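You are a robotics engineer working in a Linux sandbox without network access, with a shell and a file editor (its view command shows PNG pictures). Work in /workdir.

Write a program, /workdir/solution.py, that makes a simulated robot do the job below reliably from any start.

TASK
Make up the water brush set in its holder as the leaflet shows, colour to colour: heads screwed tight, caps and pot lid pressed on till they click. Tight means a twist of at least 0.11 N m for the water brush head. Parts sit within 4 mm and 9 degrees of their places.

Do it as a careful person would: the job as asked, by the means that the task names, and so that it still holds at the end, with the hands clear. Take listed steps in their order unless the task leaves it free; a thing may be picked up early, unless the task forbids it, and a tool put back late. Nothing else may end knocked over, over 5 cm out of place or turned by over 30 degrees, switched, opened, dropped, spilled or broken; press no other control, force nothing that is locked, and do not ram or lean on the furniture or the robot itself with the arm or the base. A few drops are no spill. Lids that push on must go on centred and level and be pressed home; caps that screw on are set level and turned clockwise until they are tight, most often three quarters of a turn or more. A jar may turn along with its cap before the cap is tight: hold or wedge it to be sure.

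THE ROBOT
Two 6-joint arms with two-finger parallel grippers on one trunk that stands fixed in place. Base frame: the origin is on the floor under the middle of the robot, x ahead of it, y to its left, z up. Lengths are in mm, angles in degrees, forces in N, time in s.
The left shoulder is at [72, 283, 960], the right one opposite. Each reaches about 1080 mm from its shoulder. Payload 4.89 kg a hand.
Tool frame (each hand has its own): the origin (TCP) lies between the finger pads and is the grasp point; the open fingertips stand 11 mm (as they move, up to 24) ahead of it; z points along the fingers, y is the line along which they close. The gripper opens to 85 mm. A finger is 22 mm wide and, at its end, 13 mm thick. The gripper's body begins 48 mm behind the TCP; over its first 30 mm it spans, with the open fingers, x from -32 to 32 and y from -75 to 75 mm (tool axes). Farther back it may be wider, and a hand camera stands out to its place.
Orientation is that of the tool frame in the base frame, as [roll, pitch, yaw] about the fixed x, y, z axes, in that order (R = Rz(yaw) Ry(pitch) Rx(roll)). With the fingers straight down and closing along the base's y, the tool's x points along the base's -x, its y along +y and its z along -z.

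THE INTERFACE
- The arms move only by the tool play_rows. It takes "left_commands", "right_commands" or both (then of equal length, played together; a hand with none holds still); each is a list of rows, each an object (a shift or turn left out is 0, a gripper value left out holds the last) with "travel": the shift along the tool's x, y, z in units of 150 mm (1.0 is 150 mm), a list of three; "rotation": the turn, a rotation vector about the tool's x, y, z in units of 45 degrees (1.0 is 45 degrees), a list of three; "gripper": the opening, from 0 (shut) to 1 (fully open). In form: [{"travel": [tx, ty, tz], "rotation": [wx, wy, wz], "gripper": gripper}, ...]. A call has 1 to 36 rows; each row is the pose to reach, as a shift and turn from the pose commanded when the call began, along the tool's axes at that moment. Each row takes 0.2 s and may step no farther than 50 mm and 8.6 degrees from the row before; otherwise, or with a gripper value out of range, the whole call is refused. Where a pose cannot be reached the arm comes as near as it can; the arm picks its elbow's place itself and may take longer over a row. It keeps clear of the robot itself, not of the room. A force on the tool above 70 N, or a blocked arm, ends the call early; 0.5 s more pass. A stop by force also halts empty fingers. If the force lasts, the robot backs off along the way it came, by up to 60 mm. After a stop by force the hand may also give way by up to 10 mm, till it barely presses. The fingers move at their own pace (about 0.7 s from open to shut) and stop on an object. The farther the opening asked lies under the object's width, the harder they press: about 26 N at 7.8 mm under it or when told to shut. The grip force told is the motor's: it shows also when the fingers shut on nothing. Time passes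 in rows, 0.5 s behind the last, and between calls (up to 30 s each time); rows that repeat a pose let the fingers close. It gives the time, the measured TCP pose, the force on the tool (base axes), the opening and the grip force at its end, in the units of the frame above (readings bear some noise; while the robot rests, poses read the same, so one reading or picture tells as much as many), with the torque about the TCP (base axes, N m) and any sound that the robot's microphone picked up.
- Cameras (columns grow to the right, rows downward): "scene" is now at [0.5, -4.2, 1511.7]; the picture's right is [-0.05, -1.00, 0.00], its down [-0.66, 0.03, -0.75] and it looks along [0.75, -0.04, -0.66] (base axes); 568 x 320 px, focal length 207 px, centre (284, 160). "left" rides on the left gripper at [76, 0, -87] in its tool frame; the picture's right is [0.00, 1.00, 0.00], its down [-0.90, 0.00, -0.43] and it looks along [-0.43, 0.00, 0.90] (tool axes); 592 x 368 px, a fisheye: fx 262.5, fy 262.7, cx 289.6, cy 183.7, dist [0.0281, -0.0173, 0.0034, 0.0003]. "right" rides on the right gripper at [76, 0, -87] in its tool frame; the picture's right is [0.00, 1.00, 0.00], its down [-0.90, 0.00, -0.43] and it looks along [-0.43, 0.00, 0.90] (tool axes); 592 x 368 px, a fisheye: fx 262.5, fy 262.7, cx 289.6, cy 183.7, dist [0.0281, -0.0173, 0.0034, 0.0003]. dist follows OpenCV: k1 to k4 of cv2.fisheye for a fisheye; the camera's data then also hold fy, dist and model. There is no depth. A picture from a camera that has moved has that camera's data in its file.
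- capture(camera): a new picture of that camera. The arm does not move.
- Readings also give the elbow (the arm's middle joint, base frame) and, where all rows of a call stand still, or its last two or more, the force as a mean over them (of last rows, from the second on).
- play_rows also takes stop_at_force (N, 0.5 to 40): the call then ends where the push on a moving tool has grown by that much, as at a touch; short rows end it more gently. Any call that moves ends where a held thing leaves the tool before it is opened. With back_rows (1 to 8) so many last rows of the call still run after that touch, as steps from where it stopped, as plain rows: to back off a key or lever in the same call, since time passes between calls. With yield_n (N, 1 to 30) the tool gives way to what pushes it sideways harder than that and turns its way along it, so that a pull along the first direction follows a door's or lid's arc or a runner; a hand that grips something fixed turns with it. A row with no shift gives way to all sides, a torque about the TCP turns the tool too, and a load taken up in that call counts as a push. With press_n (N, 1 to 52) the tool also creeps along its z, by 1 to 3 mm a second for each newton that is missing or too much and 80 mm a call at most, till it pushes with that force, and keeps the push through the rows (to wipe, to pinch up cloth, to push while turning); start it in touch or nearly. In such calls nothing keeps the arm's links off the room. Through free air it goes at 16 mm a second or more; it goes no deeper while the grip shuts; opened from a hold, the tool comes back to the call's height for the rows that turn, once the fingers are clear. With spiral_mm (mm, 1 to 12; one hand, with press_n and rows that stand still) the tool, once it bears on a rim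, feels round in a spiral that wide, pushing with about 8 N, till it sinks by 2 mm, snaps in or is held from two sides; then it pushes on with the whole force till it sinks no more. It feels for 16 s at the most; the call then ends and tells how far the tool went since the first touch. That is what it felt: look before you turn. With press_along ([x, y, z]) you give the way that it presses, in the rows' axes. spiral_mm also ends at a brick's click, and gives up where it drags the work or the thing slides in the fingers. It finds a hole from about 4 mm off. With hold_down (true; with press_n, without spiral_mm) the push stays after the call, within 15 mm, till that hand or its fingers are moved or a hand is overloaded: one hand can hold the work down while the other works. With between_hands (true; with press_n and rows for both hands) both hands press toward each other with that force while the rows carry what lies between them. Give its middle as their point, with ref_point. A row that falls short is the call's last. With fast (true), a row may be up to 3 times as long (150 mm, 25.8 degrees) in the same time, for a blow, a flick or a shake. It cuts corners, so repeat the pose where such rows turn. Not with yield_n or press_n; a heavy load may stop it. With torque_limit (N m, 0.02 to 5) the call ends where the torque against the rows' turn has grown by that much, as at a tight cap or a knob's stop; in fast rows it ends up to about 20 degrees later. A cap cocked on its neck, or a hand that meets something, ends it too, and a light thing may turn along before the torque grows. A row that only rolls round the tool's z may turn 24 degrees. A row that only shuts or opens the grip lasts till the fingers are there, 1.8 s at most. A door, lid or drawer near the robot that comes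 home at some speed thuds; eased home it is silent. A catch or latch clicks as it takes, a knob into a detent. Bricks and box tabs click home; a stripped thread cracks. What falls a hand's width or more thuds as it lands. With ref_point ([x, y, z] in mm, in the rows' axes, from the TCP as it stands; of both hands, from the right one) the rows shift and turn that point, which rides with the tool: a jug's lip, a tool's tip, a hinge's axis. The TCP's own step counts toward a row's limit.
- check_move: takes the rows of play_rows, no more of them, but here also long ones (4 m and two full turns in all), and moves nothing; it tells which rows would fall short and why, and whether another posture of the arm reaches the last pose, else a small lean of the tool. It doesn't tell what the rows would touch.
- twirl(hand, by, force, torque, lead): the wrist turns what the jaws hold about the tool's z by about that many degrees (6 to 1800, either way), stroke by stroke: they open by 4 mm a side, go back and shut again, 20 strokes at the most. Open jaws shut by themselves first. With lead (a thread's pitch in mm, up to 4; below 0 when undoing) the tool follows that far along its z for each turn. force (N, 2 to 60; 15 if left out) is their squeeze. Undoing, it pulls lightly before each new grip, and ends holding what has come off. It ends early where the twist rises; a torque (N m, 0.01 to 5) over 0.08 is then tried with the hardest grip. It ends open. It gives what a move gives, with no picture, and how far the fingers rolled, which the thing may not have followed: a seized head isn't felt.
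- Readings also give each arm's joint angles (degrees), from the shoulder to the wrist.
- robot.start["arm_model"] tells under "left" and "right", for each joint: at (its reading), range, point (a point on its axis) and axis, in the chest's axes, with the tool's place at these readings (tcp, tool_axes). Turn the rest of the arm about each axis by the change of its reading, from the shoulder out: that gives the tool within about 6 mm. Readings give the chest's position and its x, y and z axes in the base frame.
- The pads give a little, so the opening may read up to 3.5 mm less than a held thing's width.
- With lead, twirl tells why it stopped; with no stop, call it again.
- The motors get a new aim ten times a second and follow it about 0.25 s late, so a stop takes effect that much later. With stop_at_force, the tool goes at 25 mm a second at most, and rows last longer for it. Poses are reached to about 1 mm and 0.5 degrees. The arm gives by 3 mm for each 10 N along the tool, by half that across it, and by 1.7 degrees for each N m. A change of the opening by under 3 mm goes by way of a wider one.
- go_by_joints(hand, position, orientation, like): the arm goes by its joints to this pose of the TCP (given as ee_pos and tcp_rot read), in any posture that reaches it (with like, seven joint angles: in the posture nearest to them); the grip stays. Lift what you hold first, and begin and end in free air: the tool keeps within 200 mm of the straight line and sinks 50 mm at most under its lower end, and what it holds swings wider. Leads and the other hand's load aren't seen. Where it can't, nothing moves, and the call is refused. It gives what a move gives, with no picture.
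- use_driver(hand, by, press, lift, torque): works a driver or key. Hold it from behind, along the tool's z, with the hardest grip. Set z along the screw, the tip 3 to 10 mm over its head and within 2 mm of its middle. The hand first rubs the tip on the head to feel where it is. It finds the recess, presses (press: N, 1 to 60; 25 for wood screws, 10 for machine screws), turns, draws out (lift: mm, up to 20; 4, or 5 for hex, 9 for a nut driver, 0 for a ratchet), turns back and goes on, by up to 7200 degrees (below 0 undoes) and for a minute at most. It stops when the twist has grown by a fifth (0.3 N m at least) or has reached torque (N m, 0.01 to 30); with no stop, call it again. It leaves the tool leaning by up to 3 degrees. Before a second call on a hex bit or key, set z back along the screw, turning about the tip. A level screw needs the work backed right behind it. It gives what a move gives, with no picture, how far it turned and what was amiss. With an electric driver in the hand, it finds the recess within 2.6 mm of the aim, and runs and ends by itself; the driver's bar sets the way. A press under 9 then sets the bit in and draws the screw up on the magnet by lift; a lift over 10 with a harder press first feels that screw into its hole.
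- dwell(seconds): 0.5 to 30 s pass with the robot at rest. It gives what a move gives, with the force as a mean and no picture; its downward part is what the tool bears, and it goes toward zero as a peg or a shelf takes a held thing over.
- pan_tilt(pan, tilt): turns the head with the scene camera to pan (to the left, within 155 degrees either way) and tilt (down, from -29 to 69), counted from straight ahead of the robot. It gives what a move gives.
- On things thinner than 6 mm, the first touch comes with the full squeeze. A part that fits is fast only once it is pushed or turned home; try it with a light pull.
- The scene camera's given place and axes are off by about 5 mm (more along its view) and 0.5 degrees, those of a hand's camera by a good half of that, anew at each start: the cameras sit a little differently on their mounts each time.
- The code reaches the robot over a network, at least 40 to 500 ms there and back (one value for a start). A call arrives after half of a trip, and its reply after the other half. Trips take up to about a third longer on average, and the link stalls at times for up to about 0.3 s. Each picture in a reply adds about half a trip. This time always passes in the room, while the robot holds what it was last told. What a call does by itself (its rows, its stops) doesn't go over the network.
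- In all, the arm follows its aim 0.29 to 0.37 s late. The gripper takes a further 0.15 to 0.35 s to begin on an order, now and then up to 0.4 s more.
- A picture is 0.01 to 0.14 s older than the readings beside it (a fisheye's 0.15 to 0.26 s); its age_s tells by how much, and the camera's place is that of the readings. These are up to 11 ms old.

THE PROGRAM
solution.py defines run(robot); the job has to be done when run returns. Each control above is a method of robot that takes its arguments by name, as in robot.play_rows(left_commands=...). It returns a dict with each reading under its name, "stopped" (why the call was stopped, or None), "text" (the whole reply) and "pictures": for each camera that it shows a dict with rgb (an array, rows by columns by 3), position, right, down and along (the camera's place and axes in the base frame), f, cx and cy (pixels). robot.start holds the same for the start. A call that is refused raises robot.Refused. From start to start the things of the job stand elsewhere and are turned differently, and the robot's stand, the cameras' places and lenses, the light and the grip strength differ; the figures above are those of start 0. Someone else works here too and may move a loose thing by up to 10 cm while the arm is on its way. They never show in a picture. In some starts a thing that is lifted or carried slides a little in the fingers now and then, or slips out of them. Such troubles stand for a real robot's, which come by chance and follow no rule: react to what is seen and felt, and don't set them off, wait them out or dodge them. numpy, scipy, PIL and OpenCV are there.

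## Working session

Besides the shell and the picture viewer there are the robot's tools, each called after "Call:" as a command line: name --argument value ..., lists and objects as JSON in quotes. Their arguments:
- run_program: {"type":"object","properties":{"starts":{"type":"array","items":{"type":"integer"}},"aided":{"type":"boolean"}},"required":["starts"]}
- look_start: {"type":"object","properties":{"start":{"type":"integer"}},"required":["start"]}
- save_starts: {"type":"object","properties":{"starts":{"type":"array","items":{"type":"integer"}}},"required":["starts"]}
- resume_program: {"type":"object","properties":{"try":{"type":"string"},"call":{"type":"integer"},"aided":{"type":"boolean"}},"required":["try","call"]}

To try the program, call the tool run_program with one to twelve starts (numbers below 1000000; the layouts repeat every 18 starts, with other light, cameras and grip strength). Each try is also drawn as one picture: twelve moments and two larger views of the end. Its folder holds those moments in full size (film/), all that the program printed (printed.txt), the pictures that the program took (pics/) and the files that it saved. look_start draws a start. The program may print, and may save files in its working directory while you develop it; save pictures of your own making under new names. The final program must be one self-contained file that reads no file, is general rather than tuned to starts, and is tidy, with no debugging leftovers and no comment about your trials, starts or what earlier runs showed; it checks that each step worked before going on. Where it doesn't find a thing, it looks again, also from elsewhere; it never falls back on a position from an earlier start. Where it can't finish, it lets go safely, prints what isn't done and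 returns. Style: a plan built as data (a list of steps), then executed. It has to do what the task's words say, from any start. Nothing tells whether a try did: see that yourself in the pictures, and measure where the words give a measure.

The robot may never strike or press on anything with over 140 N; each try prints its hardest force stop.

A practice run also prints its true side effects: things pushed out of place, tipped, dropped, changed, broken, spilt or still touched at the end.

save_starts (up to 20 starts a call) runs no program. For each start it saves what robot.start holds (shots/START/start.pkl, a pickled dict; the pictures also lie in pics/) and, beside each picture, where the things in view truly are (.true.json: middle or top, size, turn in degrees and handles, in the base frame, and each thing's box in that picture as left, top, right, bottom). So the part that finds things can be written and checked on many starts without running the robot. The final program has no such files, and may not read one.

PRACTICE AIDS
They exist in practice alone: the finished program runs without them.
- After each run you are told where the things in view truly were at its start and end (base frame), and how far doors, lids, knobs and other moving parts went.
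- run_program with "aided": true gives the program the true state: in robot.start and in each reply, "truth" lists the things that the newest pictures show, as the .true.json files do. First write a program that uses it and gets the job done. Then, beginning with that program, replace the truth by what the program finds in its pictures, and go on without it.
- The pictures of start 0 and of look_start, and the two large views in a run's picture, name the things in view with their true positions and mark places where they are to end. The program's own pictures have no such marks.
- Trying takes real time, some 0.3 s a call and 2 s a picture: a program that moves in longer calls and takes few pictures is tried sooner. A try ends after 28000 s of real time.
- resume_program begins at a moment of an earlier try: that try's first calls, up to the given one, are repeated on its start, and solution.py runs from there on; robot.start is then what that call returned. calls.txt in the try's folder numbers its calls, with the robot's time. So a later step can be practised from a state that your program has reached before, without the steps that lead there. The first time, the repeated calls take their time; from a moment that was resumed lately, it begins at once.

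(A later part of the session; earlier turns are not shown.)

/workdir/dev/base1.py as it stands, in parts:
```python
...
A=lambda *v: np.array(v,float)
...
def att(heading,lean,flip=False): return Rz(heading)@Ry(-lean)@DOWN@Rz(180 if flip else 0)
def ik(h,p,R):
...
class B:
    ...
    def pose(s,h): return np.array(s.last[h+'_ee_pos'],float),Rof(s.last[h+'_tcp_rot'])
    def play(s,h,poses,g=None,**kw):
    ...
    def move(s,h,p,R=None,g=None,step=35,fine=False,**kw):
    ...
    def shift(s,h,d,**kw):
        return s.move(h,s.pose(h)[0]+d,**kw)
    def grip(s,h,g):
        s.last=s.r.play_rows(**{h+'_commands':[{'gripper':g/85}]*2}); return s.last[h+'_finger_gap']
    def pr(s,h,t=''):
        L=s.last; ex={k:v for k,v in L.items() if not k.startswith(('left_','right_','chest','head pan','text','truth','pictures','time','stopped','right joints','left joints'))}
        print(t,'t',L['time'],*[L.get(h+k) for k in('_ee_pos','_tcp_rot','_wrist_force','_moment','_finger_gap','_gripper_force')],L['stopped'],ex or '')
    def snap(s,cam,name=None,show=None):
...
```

View /workdir/pics/t.png

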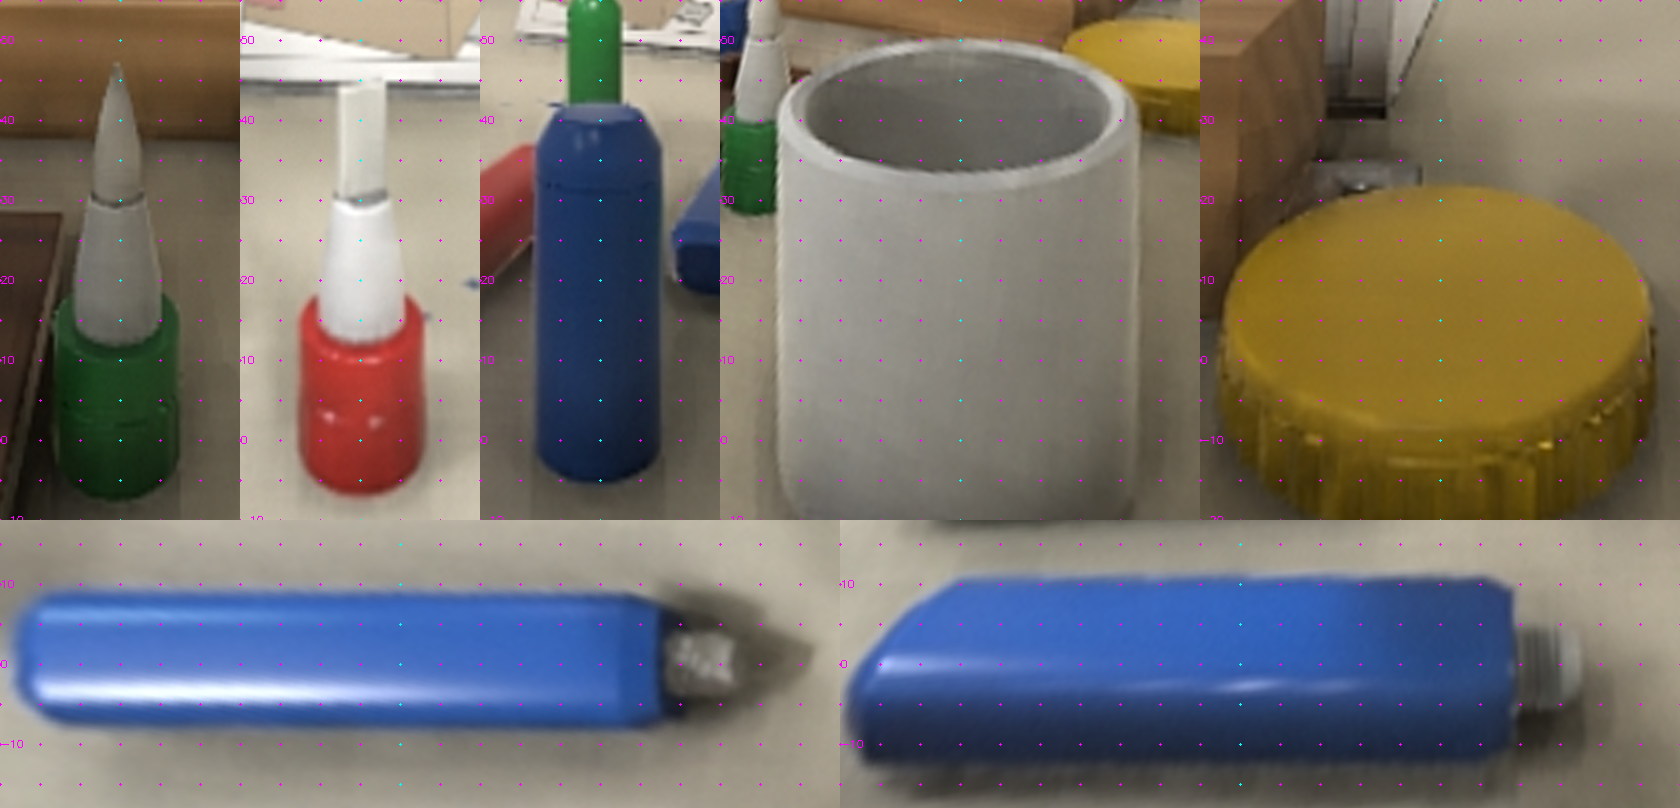

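```bash
cd /workdir; cat >> dev/base1.py <<'EOF'
def tip(g): return -33+np.sqrt(57.15**2-(g/2-6)**2)
def hd(a): return A(np.cos(np.radians(a)),np.sin(np.radians(a)),0)
def lean_tcp(pt,heading,lean,g=16,fwd=0):
    """TCP so that the pad's lowest corner is at pt - fwd along heading"""
    R=att(heading,lean); return np.array(pt,float)-fwd*hd(heading)-R@A(11,0,tip(g)) 
EOF
cat dev/base1.py > solution.py; cat >> solution.py <<'EOF'
def run(robot):
    b=B(robot); h='left'
    b.move('right',[600,-400,1000])
    c=A(785.3,82,765.7)
    b.move(h,c+A(0,0,60),att(4,0),g=30,fine=True); b.snap(h,'d0')
    b.move(h,c,att(4,0),step=15,fine=True); print(b.grip(h,0)); b.pr(h,'gripped')
    b.shift(h,A(0,0,60)); b.pr(h,'lifted'); b.snap(h,'d1','barrel')
    s=A(945,290,766)
    b.move(h,s+A(0,0,60),att(155,0),fine=True); b.snap(h,'d2','barrel')
    b.move(h,s,att(155,0),step=15,fine=True); b.pr(h,'down'); b.grip(h,30)
    b.shift(h,A(0,0,70)); b.snap(h,'d3'); print([t for t in b.truth if 'barrel' in t['name']])
    a=hd(155); base=A(945,290,746)-43*a
    R=att(-25,45,True); t=lean_tcp(base+66*a+A(0,0,-5),-25,45)
    print(ik(h,t,R))
    b.move(h,t+A(0,0,70),R); b.move(h,t-R[:,2]*30,R,fine=True); b.snap(h,'d4')
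    b.move(h,t,R,step=10,fine=True); print(b.grip(h,0)); b.pr(h,'gripped')
    p,R=b.pose(h); lb=R.T@(base-p); print('local base',lb,R.T@a)
    b.shift(h,A(0,0,100)); b.snap(h,'d5','barrel'); p,R=b.pose(h); print('expect',p+R@lb+43*a)
    R=att(0,45); sock=A(890.6,25,776)
    b.move(h,A(840,200,900),att(-10,45,True)); 
    b.move(h,A(840,150,900),R); b.pr(h)
    b.move(h,sock+A(0,0,8)-R@lb,R,fine=True); b.snap(h,'d6','barrel'); print('expect',sock+A(0,0,51))
    b.move('right',[820,-170,860],att(70,55)); b.snap('right','d7')
    b.shift(h,A(0,0,-50),step=2,stop_at_force=6); b.pr(h,'in'); b.snap(h,'d8','barrel');p,R=b.pose(h); print('expect',p+R@lb)
    b.grip(h,30); b.shift(h,-R[:,2]*40); b.snap(h,'d9','barrel'); b.snap('right','d10')
EOF
cat > dev/mont.py <<'EOF'
import sys
from PIL import Image, ImageDraw
d=sys.argv[1]; names=sys.argv[2:]
n=len(names); W=Image.new('RGB',(592*min(3,n),368*((n+2)//3)))
for i,x in enumerate(names):
    im=Image.open(f'{d}/{x}.png').rotate(180); ImageDraw.Draw(im).text((3,3),x,fill=(255,0,255)); W.paste(im,(592*(i%3),368*(i//3)))
W.save('/workdir/pics/t.png')
EOF
```

```text
(no output)
```

Call:
run_program --starts '[0]' --aided true

```text
start 0: the program ran to its end; ended at 60 s after 39 calls; force stops 0; side effects: none; picture: runs/007_start0/film.png
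truly, at the start (base frame, mm): water brush barrel middle [785.0, 82.0, 746.0], turned -86.0 degrees; water brush barrel middle [764.0, 39.0, 746.0], turned -90.0 degrees; water brush barrel middle [744.0, 125.0, 746.0], turned -85.0 degrees; water pot middle [748.0, -245.0, 761.0], turned 0.0 degrees; water brush head middle [796.0, -96.0, 771.0], turned -117.0 degrees; water brush cap middle [703.0, 83.0, 760.0], turned -149.0 degrees; water brush head middle [761.0, -139.0, 763.0], turned -145.0 degrees; water brush cap middle [825.0, 137.0, 760.0], turned -136.0 degrees; water brush head middle [821.0, 189.0, 762.0], turned 118.0 degrees; water brush cap middle [837.0, 36.0, 760.0], turned 121.0 degrees; water pot lid middle [846.0, -197.0, 746.0], turned -129.0 degrees; thin brush middle [812.0, 349.0, 755.0], turned -90.0 degrees; thick brush middle [812.0, 376.0, 757.0], turned -90.0 degrees; thin brush middle [812.0, 320.0, 755.0], turned -90.0 degrees; thick brush middle [812.0, 289.0, 757.0], turned -90.0 degrees; notched board middle [797.0, 305.0, 748.0], turned -90.0 degrees
truly, at the end (base frame, mm): water brush barrel middle [891.0, 25.0, 791.0], turned -90.0 degrees; water brush barrel middle [764.0, 39.0, 746.0], turned -90.0 degrees; water brush barrel middle [744.0, 125.0, 746.0], turned -85.0 degrees; water pot middle [748.0, -245.0, 761.0], turned 0.0 degrees; water brush head middle [796.0, -96.0, 771.0], turned -117.0 degrees; water brush cap middle [703.0, 83.0, 760.0], turned -149.0 degrees; water brush head middle [761.0, -139.0, 763.0], turned -145.0 degrees; water brush cap middle [825.0, 137.0, 760.0], turned -136.0 degrees; water brush head middle [821.0, 189.0, 762.0], turned 118.0 degrees; water brush cap middle [837.0, 36.0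, 760.0], turned 121.0 degrees; water pot lid middle [846.0, -197.0, 746.0], turned -129.0 degrees; peg board middle [762.0, -65.0, 747.0], turned -90.0 degrees; water brush leaflet middle [1036.0, 21.0, 873.0], turned -94.0 degrees; thin brush middle [812.0, 233.0, 755.0], turned -90.0 degrees; thick brush middle [812.0, 260.0, 757.0], turned -90.0 degrees; thick brush middle [812.0, 289.0, 757.0], turned -90.0 degrees
17.1
gripped t 11.0 [785.5, 82.4, 765.9] [-180.0, -0.2, -176.0] [-0.5, -0.1, -0.4] [0.02, 0.05, 0.0] 17.1 26.2 None 
lifted t 12.1 [785.4, 82.6, 826.7] [-180.0, -0.2, -176.0] [0.1, -0.3, 0.1] [-0.02, -0.02, -0.02] 17.1 26.2 None 
    d1 {'name': 'water brush barrel', 'centre': [784.0, 83.0, 807.0], 'yaw': -86.0, 'tilt': 90, 'foot_top_z': [801.0, 813.0]}
    d2 {'name': 'water brush barrel', 'centre': [946.0, 290.0, 806.0], 'yaw': 65.0, 'tilt': 90, 'foot_top_z': [800.0, 812.0]}
down t 22.3 [945.2, 290.0, 765.9] [-180.0, -0.2, -25.0] [0.5, -0.3, 0.8] [0.0, -0.04, 0.0] 16.8 26.1 None 
[{'name': 'water brush barrel', 'centre': [946.0, 290.0, 746.0], 'size': [17.0, 12.0, 86.0], 'yaw': 65.0, 'tilt': 90, 'foot_top_z': [740.0, 752.0]}, {'name': 'water brush barrel', 'centre': [764.0, 39.0, 746.0], 'size': [17.0, 12.0, 86.0], 'yaw': -90.0, 'tilt': 90, 'foot_top_z': [740.0, 752.0]}, {'name': 'water brush barrel', 'centre': [744.0, 125.0, 746.0], 'size': [17.0, 12.0, 86.0], 'yaw': -85.0, 'tilt': 90, 'foot_top_z': [740.0, 752.0]}]
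(np.float64(7.406847063039457), np.float64(618.9535414137555), np.float64(81.57573015036165), np.float64(-155.8264930452215))
17.0
gripped t 34.8 [915.4, 304.1, 766.0] [179.4, -44.8, -24.4] [-0.1, -0.3, 0.4] [0.02, -0.02, -0.01] 17.0 25.8 None 
local base [39.67762908  0.3552137  67.59507068] [-0.70953183 -0.00309284 -0.7046666 ]
    d5 {'name': 'water brush barrel', 'centre': [946.0, 292.0, 845.0], 'yaw': 65.0, 'tilt': 90, 'foot_top_z': [839.0, 851.0]}
expect [944.9 292.4 844.3]
 t 43.6 [842.3, 148.5, 901.7] [-179.5, 45.5, -178.7] [-0.3, -0.2, -0.1] [-0.02, -0.02, 0.02] 17.0 26.6 None 
    d6 {'name': 'water brush barrel', 'centre': [891.0, 25.0, 826.0], 'yaw': -90.0, 'tilt': 1, 'foot_top_z': [783.0, 869.0]}
expect [890.6  25.  827. ]
in t 56.2 [871.4, 24.0, 824.9] [179.6, 45.3, 179.8] [0.3, 0.9, 0.2] [-0.03, -0.05, 0.01] 17.0 26.1 stopped in row 21 (left hand): the force on the tool changed by as much as was asked; the commanded pose now lies on the row's line, as far along as the tool got 
    d8 {'name': 'water brush barrel', 'centre': [891.0, 24.0, 791.0], 'yaw': -90.0, 'tilt': 1, 'foot_top_z': [748.0, 834.0]}
expect [891.5373375   24.75681601 749.15405044]
    d9 {'name': 'water brush barrel', 'centre': [891.0, 25.0, 791.0], 'yaw': -90.0, 'tilt': 0, 'foot_top_z': [748.0, 834.0]}
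```

```bash
cd /workdir; python3 dev/mont.py runs/007_start0 d0 d1 d3 d4 d5 d6 d7 d8 d10; cat dev/base1.py > solution.py; cat >> solution.py <<'EOF'
def run(robot):
    b=B(robot); h='right'; b.last=robot.dwell(seconds=.5)
    b.shift('left',A(0,0,60)); b.move('left',[760,300,900],att(-60,40))
    c=A(796.3,-96,748); L=25
    R=att(0,L); t=lean_tcp(c+A(0,0,2.5),0,L,fwd=4)
    b.move(h,t+A(0,0,90),R,g=30); b.move(h,t+A(0,0,55),R,fine=True); b.snap(h,'e0','head')
    b.move(h,t,R,step=15,fine=True); print(b.grip(h,0)); b.pr(h,'gripped')
    p,R=b.pose(h); lb=R.T@(c-p); print(lb)
    b.shift(h,A(0,0,110),step=20); b.snap(h,'e1','head')
    R=att(30,L); n=A(891,25,834)
    b.move(h,n+A(0,0,20)-R@lb,R); print(ik(h,*b.pose(h)))
    b.move(h,n+A(0,0,3)-R@lb,R,fine=True); b.snap(h,'e2','head')
    b.move('left',[900,95,880],att(-90,55)); b.snap('left','e3')
    b.shift(h,A(0,0,-12),step=1,stop_at_force=3); b.pr(h,'on'); p,R=b.pose(h); print('base',p+R@lb); b.snap(h,'e4','head'); b.snap('left','e5')
    b.grip(h,26); b.snap(h,'e6','head'); b.snap('left','e7')
EOF
```

```text
(no output)
```

View /workdir/pics/t.png

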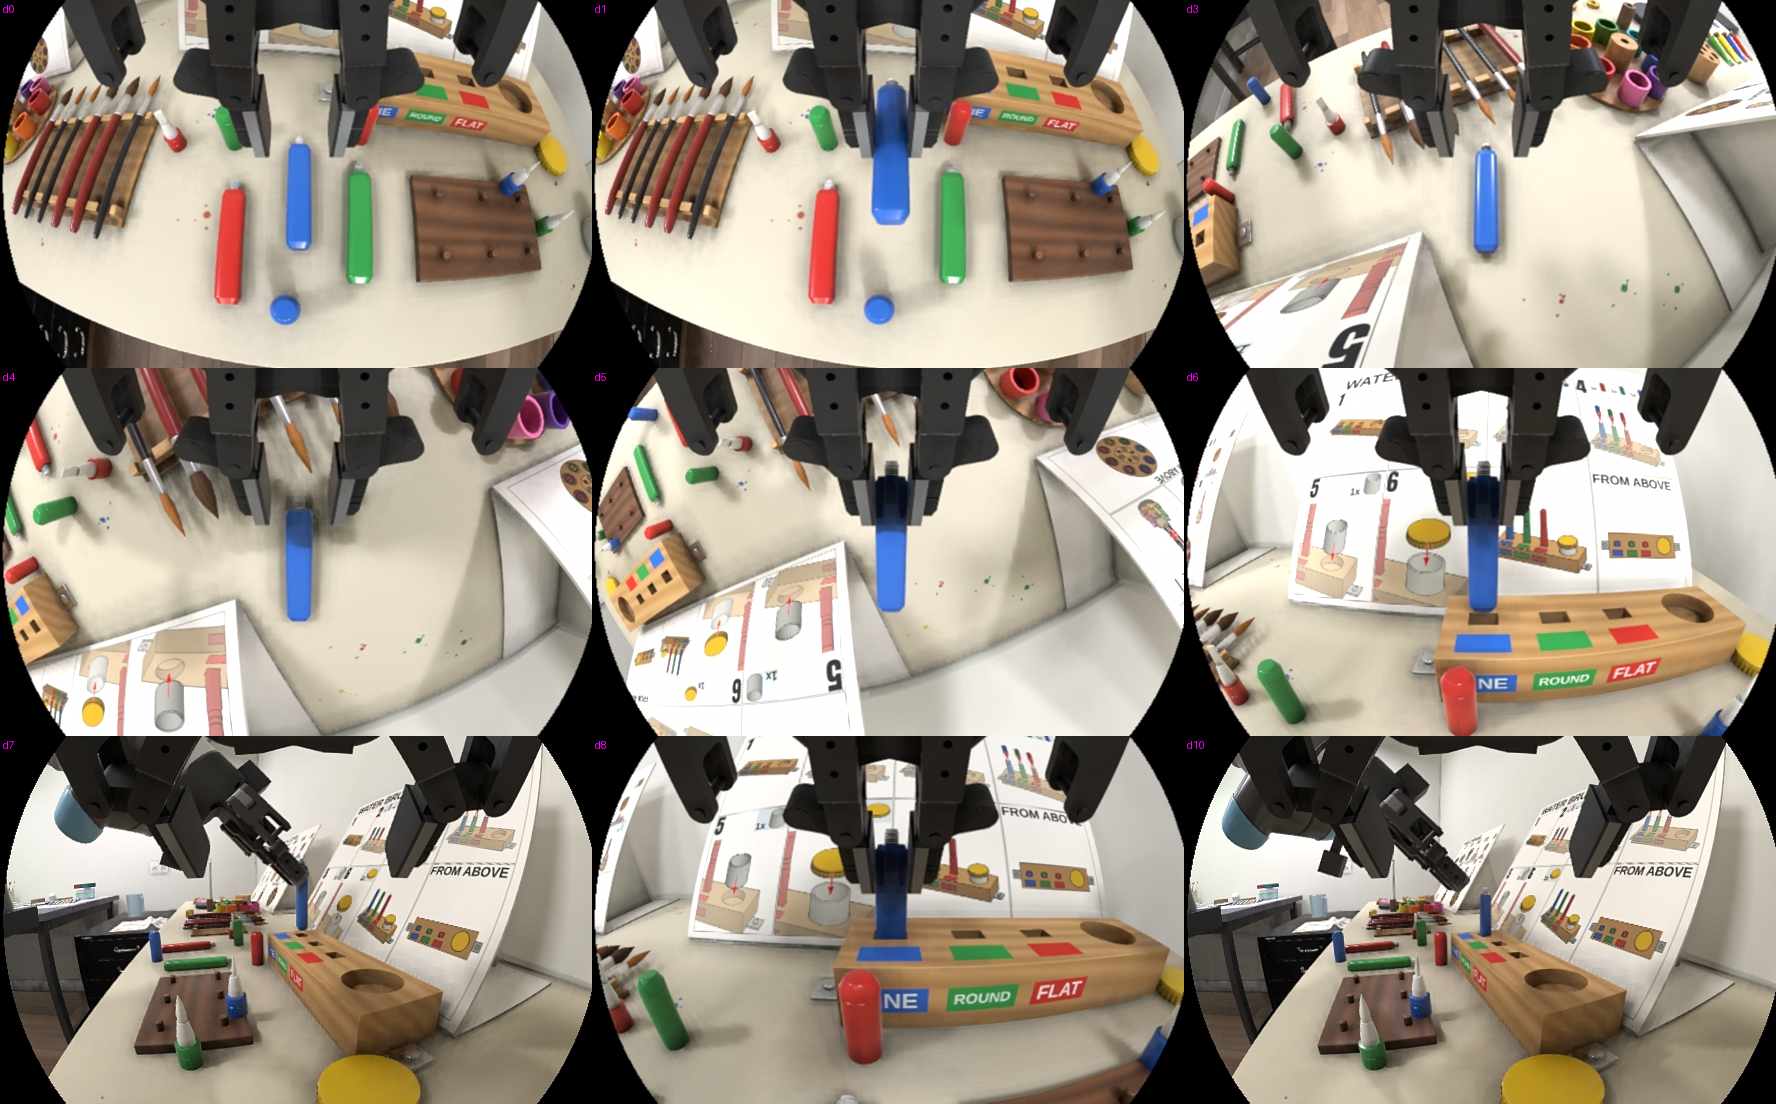

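Call:
resume_program --try "runs/007_start0" --call 39 --aided true

```text
start 0: the program ran to its end; ended at 92 s after 24 calls; force stops 0; side effects: none; picture: runs/008_start0/film.png
truly, at the start (base frame, mm): water brush barrel middle [785.0, 82.0, 746.0], turned -86.0 degrees; water brush barrel middle [764.0, 39.0, 746.0], turned -90.0 degrees; water brush barrel middle [744.0, 125.0, 746.0], turned -85.0 degrees; water pot middle [748.0, -245.0, 761.0], turned 0.0 degrees; water brush head middle [796.0, -96.0, 771.0], turned -117.0 degrees; water brush cap middle [703.0, 83.0, 760.0], turned -149.0 degrees; water brush head middle [761.0, -139.0, 763.0], turned -145.0 degrees; water brush cap middle [825.0, 137.0, 760.0], turned -136.0 degrees; water brush head middle [821.0, 189.0, 762.0], turned 118.0 degrees; water brush cap middle [837.0, 36.0, 760.0], turned 121.0 degrees; water pot lid middle [846.0, -197.0, 746.0], turned -129.0 degrees; thin brush middle [812.0, 349.0, 755.0], turned -90.0 degrees; thick brush middle [812.0, 376.0, 757.0], turned -90.0 degrees; thin brush middle [812.0, 320.0, 755.0], turned -90.0 degrees; thick brush middle [812.0, 289.0, 757.0], turned -90.0 degrees; notched board middle [797.0, 305.0, 748.0], turned -90.0 degrees
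truly, at the end (base frame, mm): water brush barrel middle [891.0, 25.0, 791.0], turned -90.0 degrees; water brush barrel middle [764.0, 39.0, 746.0], turned -90.0 degrees; water brush barrel middle [744.0, 125.0, 746.0], turned -85.0 degrees; water pot middle [748.0, -245.0, 761.0], turned 0.0 degrees; water brush head middle [891.0, 25.0, 854.0], turned -83.0 degrees; water brush cap middle [703.0, 83.0, 760.0], turned -149.0 degrees; water brush head middle [761.0, -139.0, 763.0], turned -145.0 degrees; water brush cap middle [825.0, 137.0, 760.0], turned -136.0 degrees; water brush head middle [821.0, 189.0, 762.0], turned 118.0 degrees; water brush cap middle [837.0, 36.0, 760.0], turned 121.0 degrees; water pot lid middle [846.0, -197.0, 746.0], turned -129.0 degrees; water brush leaflet middle [1036.0, 21.0, 873.0], turned -94.0 degrees; peg board middle [762.0, -65.0, 747.0], turned -90.0 degrees; thin brush middle [812.0, 233.0, 755.0], turned -90.0 degrees; thick brush middle [812.0, 260.0, 757.0], turned -90.0 degrees; thick brush middle [812.0, 289.0, 757.0], turned -90.0 degrees
    e0 {'name': 'water brush head', 'centre': [796.0, -96.0, 771.0], 'yaw': -117.0, 'tilt': 0, 'foot_top_z': [748.0, 795.0]}
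    e0 {'name': 'water brush head', 'centre': [761.0, -139.0, 763.0], 'yaw': -145.0, 'tilt': 0, 'foot_top_z': [740.0, 787.0]}
    e0 {'name': 'water brush head', 'centre': [821.0, 189.0, 762.0], 'yaw': 118.0, 'tilt': 0, 'foot_top_z': [740.0, 785.0]}
15.1
gripped t 76.5 [792.1, -96.9, 777.1] [-180.0, 24.8, -179.6] [0.3, -0.3, -0.6] [0.0, 0.0, 0.0] 15.1 25.9 None 
[ 8.38777941  0.87065677 28.18061591]
    e1 {'name': 'water brush head', 'centre': [796.0, -97.0, 883.0], 'yaw': -116.0, 'tilt': 1, 'foot_top_z': [859.0, 907.0]}
    e1 {'name': 'water brush head', 'centre': [761.0, -139.0, 763.0], 'yaw': -145.0, 'tilt': 0, 'foot_top_z': [740.0, 787.0]}
    e1 {'name': 'water brush head', 'centre': [821.0, 189.0, 762.0], 'yaw': 118.0, 'tilt': 0, 'foot_top_z': [740.0, 785.0]}
(np.float64(18.74769835138235), np.float64(741.133895819536), np.float64(49.817119250247735), np.float64(-10.20357082381882))
    e2 {'name': 'water brush head', 'centre': [891.0, 24.0, 861.0], 'yaw': -87.0, 'tilt': 0, 'foot_top_z': [838.0, 885.0]}
    e2 {'name': 'water brush head', 'centre': [761.0, -139.0, 763.0], 'yaw': -145.0, 'tilt': 0, 'foot_top_z': [740.0, 787.0]}
    e2 {'name': 'water brush head', 'centre': [821.0, 189.0, 762.0], 'yaw': 118.0, 'tilt': 0, 'foot_top_z': [740.0, 785.0]}
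on t 88.9 [887.4, 22.0, 862.9] [-179.8, 24.5, -150.0] [-0.8, -0.3, 1.0] [-0.02, 0.03, 0.03] 15.1 25.6 stopped in row 8 (right hand): the force on the tool changed by as much as was asked; the commanded pose now lies on the row's line, as far along as the tool got 
base [890.52554461  24.69628934 833.7757662 ]
    e4 {'name': 'water brush head', 'centre': [891.0, 24.0, 857.0], 'yaw': -87.0, 'tilt': 0, 'foot_top_z': [834.0, 881.0]}
    e4 {'name': 'water brush head', 'centre': [761.0, -139.0, 763.0], 'yaw': -145.0, 'tilt': 0, 'foot_top_z': [740.0, 787.0]}
    e4 {'name': 'water brush head', 'centre': [821.0, 189.0, 762.0], 'yaw': 118.0, 'tilt': 0, 'foot_top_z': [740.0, 785.0]}
    e6 {'name': 'water brush head', 'centre': [891.0, 25.0, 854.0], 'yaw': -83.0, 'tilt': 0, 'foot_top_z': [831.0, 878.0]}
    e6 {'name': 'water brush head', 'centre': [761.0, -139.0, 763.0], 'yaw': -145.0, 'tilt': 0, 'foot_top_z': [740.0, 787.0]}
    e6 {'name': 'water brush head', 'centre': [821.0, 189.0, 762.0], 'yaw': 118.0, 'tilt': 0, 'foot_top_z': [740.0, 785.0]}
```

```bash
cd /workdir; python3 dev/mont.py runs/008_start0 e0 e1 e2 e3 e5 e7; tail -3 runs/008_start0/calls.txt; cat dev/base1.py > solution.py; cat >> solution.py <<'EOF'
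def run(robot):
    b=B(robot); h='right'; b.last=robot.dwell(seconds=.5)
    b.move('left',[760,300,900],att(-60,40))
    c=A(891,25,831); L=25
    def P(a,z=0): return lean_tcp(c+A(0,0,4+z),a,L,fwd=4),att(a,L)
    def arc(a0,a1,z0=0,z1=0,st=7.5):
        n=int(np.ceil(abs(a1-a0)/st)); return [P(a0+(a1-a0)*i/n,z0+(z1-z0)*i/n) for i in range(1,n+1)]
    def tq(n=4):
        o=[]
        for i in range(n):
            b.last=robot.dwell(seconds=.5); p,R=b.pose(h); F=A(*b.last[h+'_mean force']); M=A(*b.last[h+'_moment'])
            o.append([M[2]+np.cross((p-c)/1000,F)[2],*F])
        return np.round(np.mean(o,0),3)
    def hh():
        b.snap(h); print('   ',[(t['centre'],t['yaw'],t['tilt'],t['foot_top_z']) for t in b.truth if t['foot_top_z'][1]>820 and 'leaf' not in t['name']])
    cur=30
    for k in range(7):
        b.play(h,arc(cur,65)); b.play(h,[P(65)]*2); b.grip(h,0)
        b.pr(h,'grip')
        b.play(h,arc(65,-15,0,-.4,5),torque_limit=.15); b.pr(h,'turn %d'%k); print(tq()); hh()
        p,R=b.pose(h); cur=np.degrees(np.arctan2(R[1,2],R[0,2])); st=b.last['stopped']
        b.grip(h,24); hh()
        if st: break
EOF
```

```text
61 91.1 s play_rows
62 91.2 s capture
63 91.5 s capture
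```

View /workdir/pics/t.png

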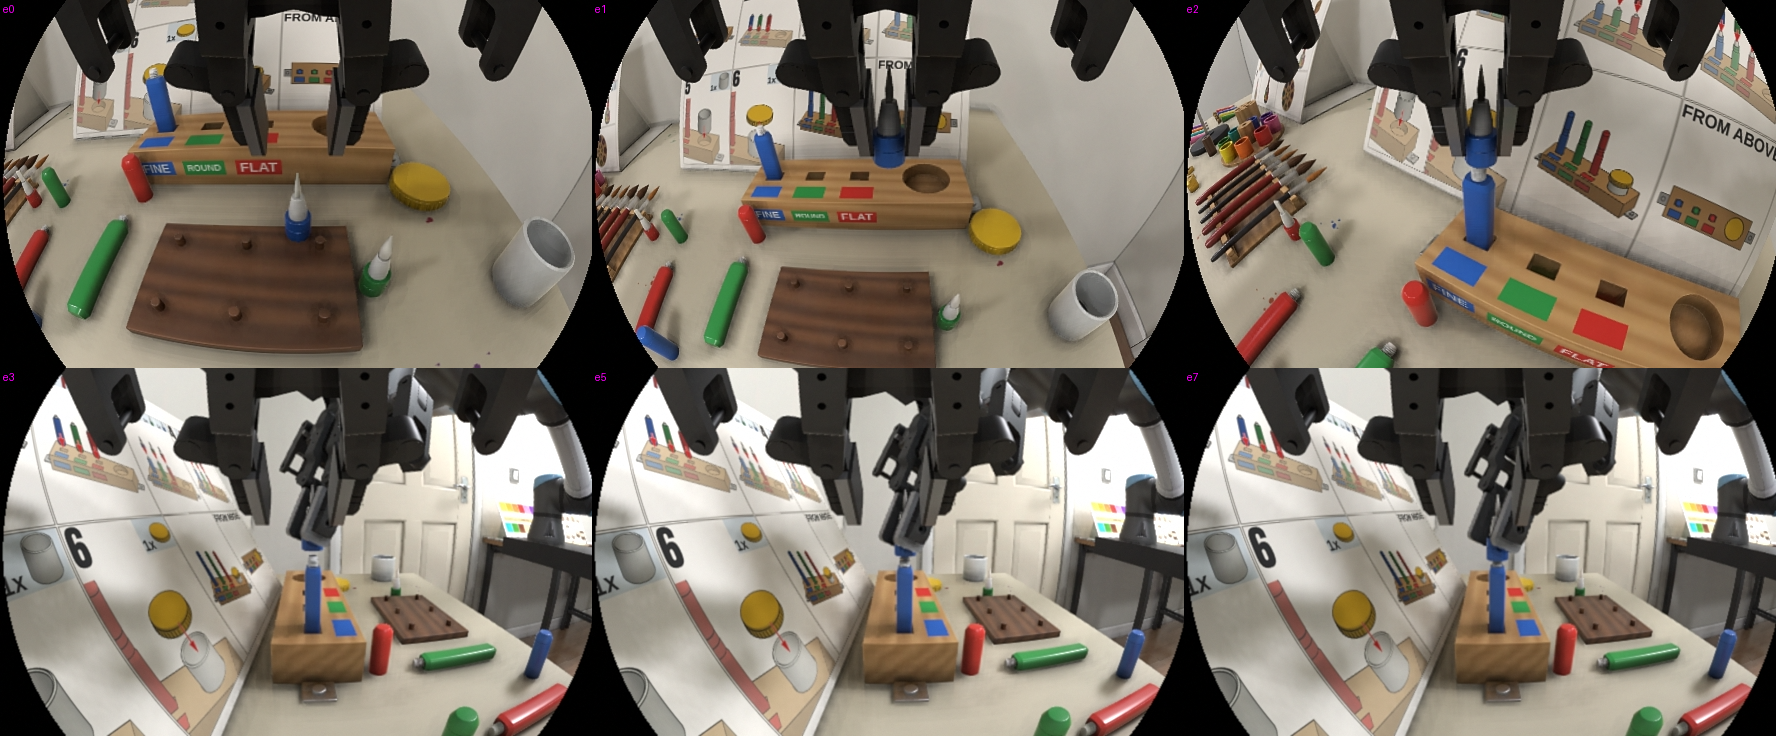

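Call:
resume_program --try "runs/008_start0" --call 63 --aided true

```text
start 0: the program ran to its end; ended at 204 s after 79 calls; force stops 0; side effects: none; picture: runs/009_start0/film.png
truly, at the start (base frame, mm): water brush barrel middle [785.0, 82.0, 746.0], turned -86.0 degrees; water brush barrel middle [764.0, 39.0, 746.0], turned -90.0 degrees; water brush barrel middle [744.0, 125.0, 746.0], turned -85.0 degrees; water pot middle [748.0, -245.0, 761.0], turned 0.0 degrees; water brush head middle [796.0, -96.0, 771.0], turned -117.0 degrees; water brush cap middle [703.0, 83.0, 760.0], turned -149.0 degrees; water brush head middle [761.0, -139.0, 763.0], turned -145.0 degrees; water brush cap middle [825.0, 137.0, 760.0], turned -136.0 degrees; water brush head middle [821.0, 189.0, 762.0], turned 118.0 degrees; water brush cap middle [837.0, 36.0, 760.0], turned 121.0 degrees; water pot lid middle [846.0, -197.0, 746.0], turned -129.0 degrees; thin brush middle [812.0, 349.0, 755.0], turned -90.0 degrees; thick brush middle [812.0, 376.0, 757.0], turned -90.0 degrees; thin brush middle [812.0, 320.0, 755.0], turned -90.0 degrees; thick brush middle [812.0, 289.0, 757.0], turned -90.0 degrees; notched board middle [797.0, 305.0, 748.0], turned -90.0 degrees
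truly, at the end (base frame, mm): water brush barrel middle [891.0, 25.0, 791.0], turned -95.0 degrees; water brush barrel middle [764.0, 39.0, 746.0], turned -90.0 degrees; water brush barrel middle [744.0, 125.0, 746.0], turned -85.0 degrees; water pot middle [748.0, -245.0, 761.0], turned 0.0 degrees; water brush head middle [891.0, 25.0, 852.0], turned 71.0 degrees; water brush cap middle [703.0, 83.0, 760.0], turned -149.0 degrees; water brush head middle [761.0, -139.0, 763.0], turned -145.0 degrees; water brush cap middle [825.0, 137.0, 760.0], turned -136.0 degrees; water brush head middle [821.0, 189.0, 762.0], turned 118.0 degrees; water brush cap middle [837.0, 36.0, 760.0], turned 121.0 degrees; water pot lid middle [846.0, -197.0, 746.0], turned -129.0 degrees; water brush leaflet middle [1036.0, 21.0, 873.0], turned -94.0 degrees; thick brush middle [812.0, 289.0, 757.0], turned -90.0 degrees; thick brush middle [812.0, 260.0, 757.0], turned -90.0 degrees; notched board middle [797.0, 305.0, 748.0], turned -90.0 degrees; thin brush middle [812.0, 349.0, 755.0], turned -90.0 degrees
 25.0, 791.0], -96.0, 0, [748.0, 834.0]), ([891.0, 25.0, 854.0], 100.0, 0, [830.0, 878.0])]
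    [([891.0, 25.0, 791.0], -95.0, 0, [748.0, 834.0]), ([891.0, 25.0, 854.0], 101.0, 0, [830.0, 877.0])]
grip t 131.4 [889.6, 21.4, 861.5] [179.7, 24.9, -115.5] [-0.1, 0.4, -0.6] [0.04, 0.0, 0.02] 15.4 25.7 None 
turn 2 t 135.3 [886.6, 25.8, 861.3] [179.8, 25.2, 164.9] [-0.5, -0.2, 1.0] [-0.05, -0.02, 0.02] 15.4 25.8 None 
[ 0.028  0.292 -0.098  0.018]
    [([891.0, 25.0, 791.0], -96.0, 0, [748.0, 834.0]), ([891.0, 25.0, 853.0], 21.0, 0, [830.0, 877.0])]
    [([891.0, 25.0, 791.0], -95.0, 0, [748.0, 834.0]), ([891.0, 25.0, 853.0], 22.0, 0, [830.0, 877.0])]
grip t 146.9 [889.8, 20.9, 860.3] [179.7, 24.8, -115.4] [0.8, -0.7, -0.7] [0.0, -0.01, 0.02] 15.7 26.2 None 
turn 3 t 150.8 [887.0, 26.6, 861.3] [-179.9, 25.1, 165.3] [0.5, -0.7, 0.3] [-0.07, 0.02, 0.05] 15.7 25.5 None 
[ 0.023  0.132 -0.732  0.108]
    [([891.0, 25.0, 792.0], -96.0, 0, [749.0, 835.0]), ([891.0, 25.0, 854.0], -56.0, 0, [831.0, 878.0])]
    [([891.0, 25.0, 791.0], -95.0, 0, [748.0, 834.0]), ([891.0, 25.0, 853.0], -55.0, 0, [830.0, 877.0])]
grip t 162.8 [890.1, 21.3, 861.7] [179.9, 25.0, -115.1] [0.4, -0.3, 0.4] [-0.01, -0.02, -0.01] 15.2 26.4 None 
turn 4 t 166.7 [886.7, 26.1, 861.2] [179.9, 25.0, 165.0] [1.0, -0.8, 0.2] [-0.06, -0.04, -0.01] 15.2 25.8 None 
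[ 0.011  0.238 -0.325  0.468]
    [([891.0, 25.0, 791.0], -96.0, 0, [748.0, 834.0]), ([890.0, 25.0, 853.0], -134.0, 0, [829.0, 876.0])]
    [([891.0, 25.0, 791.0], -95.0, 0, [748.0, 834.0]), ([891.0, 25.0, 853.0], -133.0, 0, [829.0, 876.0])]
grip t 178.4 [888.6, 21.6, 860.8] [-179.9, 24.7, -114.8] [-0.1, 0.6, -0.3] [0.01, 0.0, -0.05] 15.6 26.1 None 
turn 5 t 182.3 [887.3, 25.3, 861.9] [179.8, 24.7, 164.7] [-0.4, 1.6, 0.0] [0.08, -0.01, 0.03] 15.6 25.8 None 
[-0.005 -0.155  0.617  0.1  ]
    [([891.0, 25.0, 793.0], -96.0, 0, [749.0, 836.0]), ([892.0, 24.0, 854.0], 147.0, 0, [830.0, 877.0])]
    [([891.0, 25.0, 791.0], -95.0, 0, [748.0, 834.0]), ([891.0, 25.0, 852.0], 149.0, 0, [829.0, 876.0])]
grip t 194.0 [889.0, 21.3, 860.6] [179.9, 25.0, -115.4] [-0.3, -0.2, -0.3] [0.03, 0.0, -0.03] 15.6 25.4 None 
turn 6 t 197.9 [887.0, 26.1, 861.3] [-179.9, 25.2, 165.3] [-0.4, -0.1, -0.3] [0.0, -0.01, 0.02] 15.6 25.9 None 
[ 0.02  -0.108  0.003  0.148]
    [([891.0, 25.0, 792.0], -96.0, 0, [749.0, 835.0]), ([891.0, 25.0, 853.0], 70.0, 0, [829.0, 877.0])]
    [([891.0, 25.0, 791.0], -95.0, 0, [748.0, 834.0]), ([891.0, 25.0, 852.0], 71.0, 0, [829.0, 876.0])]
```

```bash
cd /workdir; head -12 runs/009_start0/printed.txt | cut -c1-250; tail -1 runs/009_start0/calls.txt; sed -i 's/cur=30/cur=-15/; s/range(7)/range(10)/; s/    b.move(.left.,\[760,300,900\],att(-60,40))//; s/c=A(891,25,831)/c=A(891,25,828.5)/; s/b.grip(h,24); hh()/b.grip(h,24)/; s/; print(tq()); hh()/; print(tq(2)); hh()/' solution.py
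```

```text
grip t 100.1 [889.3, 21.3, 861.5] [-180.0, 25.1, -115.0] [-0.1, -0.3, -0.1] [0.0, 0.01, 0.01] 15.5 25.8 None 
turn 0 t 104.0 [886.7, 26.2, 861.2] [-179.8, 25.0, 165.0] [0.3, 1.3, 3.3] [0.13, -0.02, -0.01] 15.5 25.8 None 
[0.025 0.65  1.082 3.25 ]
    [([891.0, 25.0, 791.0], -96.0, 1, [748.0, 834.0]), ([890.0, 25.0, 854.0], 178.0, 1, [830.0, 877.0])]
    [([891.0, 25.0, 791.0], -95.0, 0, [748.0, 834.0]), ([891.0, 25.0, 854.0], 180.0, 0, [830.0, 877.0])]
grip t 115.9 [890.2, 20.9, 861.2] [179.7, 24.5, -115.0] [1.1, -0.2, 0.4] [0.02, 0.01, -0.04] 15.7 26.0 None 
turn 1 t 119.8 [886.8, 26.3, 861.0] [-179.8, 25.0, 164.9] [-0.1, -0.3, 0.5] [-0.04, 0.0, 0.03] 15.7 26.0 None 
[ 0.032  0.095 -0.53  -0.007]
    [([891.0, 25.0, 791.0], -96.0, 0, [748.0, 834.0]), ([891.0, 25.0, 854.0], 100.0, 0, [830.0, 878.0])]
    [([891.0, 25.0, 791.0], -95.0, 0, [748.0, 834.0]), ([891.0, 25.0, 854.0], 101.0, 0, [830.0, 877.0])]
grip t 131.4 [889.6, 21.4, 861.5] [179.7, 24.9, -115.5] [-0.1, 0.4, -0.6] [0.04, 0.0, 0.02] 15.4 25.7 None 
turn 2 t 135.3 [886.6, 25.8, 861.3] [179.8, 25.2, 164.9] [-0.5, -0.2, 1.0] [-0.05, -0.02, 0.02] 15.4 25.8 None 
142 203.8 s capture
```

Call:
resume_program --try "runs/009_start0" --call 142 --aided true

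```text
start 0: the program ran to its end; ended at 326 s after 81 calls; force stops 0; side effects: none; picture: runs/010_start0/film.png
truly, at the start (base frame, mm): water brush barrel middle [785.0, 82.0, 746.0], turned -86.0 degrees; water brush barrel middle [764.0, 39.0, 746.0], turned -90.0 degrees; water brush barrel middle [744.0, 125.0, 746.0], turned -85.0 degrees; water pot middle [748.0, -245.0, 761.0], turned 0.0 degrees; water brush head middle [796.0, -96.0, 771.0], turned -117.0 degrees; water brush cap middle [703.0, 83.0, 760.0], turned -149.0 degrees; water brush head middle [761.0, -139.0, 763.0], turned -145.0 degrees; water brush cap middle [825.0, 137.0, 760.0], turned -136.0 degrees; water brush head middle [821.0, 189.0, 762.0], turned 118.0 degrees; water brush cap middle [837.0, 36.0, 760.0], turned 121.0 degrees; water pot lid middle [846.0, -197.0, 746.0], turned -129.0 degrees; thin brush middle [812.0, 349.0, 755.0], turned -90.0 degrees; thick brush middle [812.0, 376.0, 757.0], turned -90.0 degrees; thin brush middle [812.0, 320.0, 755.0], turned -90.0 degrees; thick brush middle [812.0, 289.0, 757.0], turned -90.0 degrees; notched board middle [797.0, 305.0, 748.0], turned -90.0 degrees
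truly, at the end (base frame, mm): water brush barrel middle [891.0, 25.0, 791.0], turned -95.0 degrees; water brush barrel middle [764.0, 39.0, 746.0], turned -90.0 degrees; water brush barrel middle [744.0, 125.0, 746.0], turned -85.0 degrees; water pot middle [748.0, -245.0, 761.0], turned 0.0 degrees; water brush head middle [891.0, 25.0, 850.0], turned -107.0 degrees; water brush cap middle [703.0, 83.0, 760.0], turned -149.0 degrees; water brush head middle [761.0, -139.0, 763.0], turned -145.0 degrees; water brush cap middle [825.0, 137.0, 760.0], turned -136.0 degrees; water brush head middle [821.0, 189.0, 762.0], turned 118.0 degrees; water brush cap middle [837.0, 36.0, 760.0], turned 121.0 degrees; water pot lid middle [846.0, -197.0, 746.0], turned -129.0 degrees; water brush leaflet middle [1036.0, 21.0, 873.0], turned -94.0 degrees; thick brush middle [812.0, 289.0, 757.0], turned -90.0 degrees; thin brush middle [812.0, 320.0, 755.0], turned -90.0 degrees; thick brush middle [812.0, 260.0, 757.0], turned -90.0 degrees; notched board middle [797.0, 305.0, 748.0], turned -90.0 degrees
3, 0.1] [0.01, 0.01, 0.01] 15.6 25.8 None 
turn 4 t 266.8 [886.8, 25.1, 859.4] [179.6, 25.0, 164.5] [-0.5, -1.4, 0.1] [-0.06, 0.03, -0.01] 15.6 25.8 None 
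[ 0.016  0.15  -0.195  0.02 ]
    [([891.0, 25.0, 792.0], -95.0, 1, [749.0, 835.0]), ([890.0, 25.0, 851.0], 36.0, 1, [828.0, 875.0])]
grip t 276.1 [890.0, 21.5, 858.7] [-179.7, 25.2, -114.6] [0.2, 0.6, 0.6] [-0.01, 0.03, 0.01] 15.4 25.4 None 
turn 5 t 280.0 [886.8, 25.9, 859.2] [179.9, 24.7, 164.8] [-0.3, 0.1, -0.3] [-0.02, -0.01, -0.01] 15.4 25.9 None 
[-0.03   0.075 -0.13  -0.115]
    [([891.0, 25.0, 792.0], -96.0, 0, [749.0, 835.0]), ([890.0, 25.0, 851.0], -43.0, 1, [827.0, 874.0])]
grip t 289.3 [889.3, 21.7, 858.8] [-179.8, 24.9, -114.9] [-0.3, 0.2, 0.1] [0.02, 0.02, -0.01] 15.7 25.8 None 
turn 6 t 294.4 [886.3, 25.4, 858.9] [-180.0, 24.7, 167.4] [-0.6, -0.5, 1.1] [-0.04, -0.01, 0.09] 15.1 25.7 stopped in row 16 (right hand): the torque grew by the amount asked; the commanded pose is now the measured one 
[ 0.136 -0.315 -0.17  -0.075]
    [([891.0, 25.0, 791.0], -100.0, 0, [748.0, 834.0]), ([891.0, 24.0, 850.0], -112.0, 0, [826.0, 874.0])]
grip t 303.7 [889.7, 22.3, 859.0] [-180.0, 25.0, -115.2] [-0.2, 0.9, 0.1] [-0.04, 0.01, -0.01] 15.2 26.4 None 
turn 7 t 305.0 [888.5, 20.7, 859.0] [179.7, 25.2, -124.8] [0.4, -0.3, 0.6] [0.03, -0.01, 0.02] 15.8 26.2 stopped in row 4 (right hand): the torque grew by the amount asked; the commanded pose is now the measured one 
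[ 0.029 -0.01   0.375  0.1  ]
    [([891.0, 25.0, 791.0], -97.0, 1, [748.0, 834.0]), ([890.0, 24.0, 850.0], -109.0, 1, [826.0, 874.0])]
grip t 312.5 [890.4, 19.9, 858.9] [179.9, 25.3, -114.9] [0.4, -0.2, 0.4] [0.01, 0.01, 0.01] 15.3 26.1 None 
turn 8 t 313.9 [887.7, 22.3, 859.2] [-179.7, 25.0, -125.7] [1.0, -1.5, -0.4] [-0.02, -0.02, 0.03] 15.4 25.8 stopped in row 4 (right hand): the torque grew by the amount asked; the commanded pose is now the measured one 
[ 0.066  0.31  -0.175  0.26 ]
    [([891.0, 25.0, 791.0], -98.0, 1, [748.0, 834.0]), ([890.0, 26.0, 850.0], -110.0, 1, [826.0, 873.0])]
grip t 321.4 [888.7, 20.6, 859.0] [179.8, 25.2, -114.7] [-0.8, 0.9, 0.2] [0.0, 0.04, 0.01] 15.1 25.6 None 
turn 9 t 322.6 [889.0, 21.0, 859.2] [179.7, 25.1, -123.3] [0.0, 0.0, -0.4] [0.07, 0.06, 0.05] 15.6 26.1 stopped in row 4 (right hand): the torque grew by the amount asked; the commanded pose is now the measured one 
[ 0.027 -0.635  0.41   0.28 ]
    [([891.0, 25.0, 791.0], -97.0, 0, [748.0, 834.0]), ([891.0, 25.0, 850.0], -109.0, 0, [826.0, 873.0])]
```

```bash
cd /workdir; cat runs/010_start0/printed.txt | cut -c1-250
```

```text
grip t 210.2 [889.0, 20.6, 858.2] [-179.9, 25.0, -115.0] [0.2, -0.9, -0.2] [0.01, 0.03, -0.02] 15.5 25.4 None 
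turn 0 t 214.0 [886.8, 26.1, 859.8] [-180.0, 24.6, 165.1] [-0.3, 0.1, 0.2] [-0.01, 0.0, -0.02] 15.5 25.7 None 
[ 0.01   0.125  0.03  -0.03 ]
    [([891.0, 25.0, 793.0], -96.0, 0, [750.0, 836.0]), ([891.0, 25.0, 854.0], -12.0, 0, [830.0, 877.0])]
grip t 223.3 [889.4, 21.0, 859.2] [179.9, 24.8, -115.1] [0.1, 0.2, -0.7] [0.04, 0.03, 0.01] 15.7 25.9 None 
turn 1 t 227.2 [886.9, 25.7, 859.0] [179.6, 25.0, 164.7] [0.2, -1.2, 0.7] [0.0, -0.03, 0.0] 15.7 26.1 None 
[ 0.011 -0.095 -0.22   0.18 ]
    [([891.0, 25.0, 791.0], -96.0, 0, [748.0, 834.0]), ([891.0, 25.0, 851.0], -90.0, 0, [828.0, 875.0])]
grip t 236.3 [889.6, 20.5, 858.0] [179.5, 25.1, -115.2] [-0.7, -0.2, -0.4] [-0.01, 0.03, 0.01] 15.4 25.9 None 
turn 2 t 240.2 [886.5, 26.0, 858.4] [180.0, 25.0, 164.9] [0.2, -0.7, 0.7] [-0.04, 0.02, -0.01] 15.4 25.8 None 
[ 0.006 -0.065 -0.185 -0.07 ]
    [([891.0, 25.0, 792.0], -96.0, 0, [749.0, 835.0]), ([891.0, 25.0, 852.0], -168.0, 0, [828.0, 875.0])]
grip t 249.7 [889.8, 21.7, 858.3] [179.6, 25.1, -115.6] [-0.7, -0.7, 0.4] [0.01, 0.01, 0.0] 15.6 25.5 None 
turn 3 t 253.6 [886.2, 25.9, 858.9] [179.8, 25.2, 165.3] [2.2, -0.5, -0.1] [-0.01, -0.08, 0.04] 15.6 25.2 None 
[ 0.02   0.94  -0.215  0.035]
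    [([890.0, 25.0, 792.0], -95.0, 1, [749.0, 835.0]), ([889.0, 25.0, 852.0], 114.0, 1, [828.0, 875.0])]
grip t 262.9 [890.2, 21.9, 858.5] [-180.0, 24.9, -114.8] [0.5, 0.3, 0.1] [0.01, 0.01, 0.01] 15.6 25.8 None 
turn 4 t 266.8 [886.8, 25.1, 859.4] [179.6, 25.0, 164.5] [-0.5, -1.4, 0.1] [-0.06, 0.03, -0.01] 15.6 25.8 None 
[ 0.016  0.15  -0.195  0.02 ]
    [([891.0, 25.0, 792.0], -95.0, 1, [749.0, 835.0]), ([890.0, 25.0, 851.0], 36.0, 1, [828.0, 875.0])]
grip t 276.1 [890.0, 21.5, 858.7] [-179.7, 25.2, -114.6] [0.2, 0.6, 0.6] [-0.01, 0.03, 0.01] 15.4 25.4 None 
turn 5 t 280.0 [886.8, 25.9, 859.2] [179.9, 24.7, 164.8] [-0.3, 0.1, -0.3] [-0.02, -0.01, -0.01] 15.4 25.9 None 
[-0.03   0.075 -0.13  -0.115]
    [([891.0, 25.0, 792.0], -96.0, 0, [749.0, 835.0]), ([890.0, 25.0, 851.0], -43.0, 1, [827.0, 874.0])]
grip t 289.3 [889.3, 21.7, 858.8] [-179.8, 24.9, -114.9] [-0.3, 0.2, 0.1] [0.02, 0.02, -0.01] 15.7 25.8 None 
turn 6 t 294.4 [886.3, 25.4, 858.9] [-180.0, 24.7, 167.4] [-0.6, -0.5, 1.1] [-0.04, -0.01, 0.09] 15.1 25.7 stopped in row 16 (right hand): the torque grew by the amount asked; the commanded pose is now the measured one 
[ 0.136 -0.315 -0.17  -0.075]
    [([891.0, 25.0, 791.0], -100.0, 0, [748.0, 834.0]), ([891.0, 24.0, 850.0], -112.0, 0, [826.0, 874.0])]
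grip t 303.7 [889.7, 22.3, 859.0] [-180.0, 25.0, -115.2] [-0.2, 0.9, 0.1] [-0.04, 0.01, -0.01] 15.2 26.4 None 
turn 7 t 305.0 [888.5, 20.7, 859.0] [179.7, 25.2, -124.8] [0.4, -0.3, 0.6] [0.03, -0.01, 0.02] 15.8 26.2 stopped in row 4 (right hand): the torque grew by the amount asked; the commanded pose is now the measured one 
[ 0.029 -0.01   0.375  0.1  ]
    [([891.0, 25.0, 791.0], -97.0, 1, [748.0, 834.0]), ([890.0, 24.0, 850.0], -109.0, 1, [826.0, 874.0])]
grip t 312.5 [890.4, 19.9, 858.9] [179.9, 25.3, -114.9] [0.4, -0.2, 0.4] [0.01, 0.01, 0.01] 15.3 26.1 None 
turn 8 t 313.9 [887.7, 22.3, 859.2] [-179.7, 25.0, -125.7] [1.0, -1.5, -0.4] [-0.02, -0.02, 0.03] 15.4 25.8 stopped in row 4 (right hand): the torque grew by the amount asked; the commanded pose is now the measured one 
[ 0.066  0.31  -0.175  0.26 ]
    [([891.0, 25.0, 791.0], -98.0, 1, [748.0, 834.0]), ([890.0, 26.0, 850.0], -110.0, 1, [826.0, 873.0])]
grip t 321.4 [888.7, 20.6, 859.0] [179.8, 25.2, -114.7] [-0.8, 0.9, 0.2] [0.0, 0.04, 0.01] 15.1 25.6 None 
turn 9 t 322.6 [889.0, 21.0, 859.2] [179.7, 25.1, -123.3] [0.0, 0.0, -0.4] [0.07, 0.06, 0.05] 15.6 26.1 stopped in row 4 (right hand): the torque grew by the amount asked; the commanded pose is now the measured one 
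[ 0.027 -0.635  0.41   0.28 ]
    [([891.0, 25.0, 791.0], -97.0, 0, [748.0, 834.0]), ([891.0, 25.0, 850.0], -109.0, 0, [826.0, 873.0])]
```

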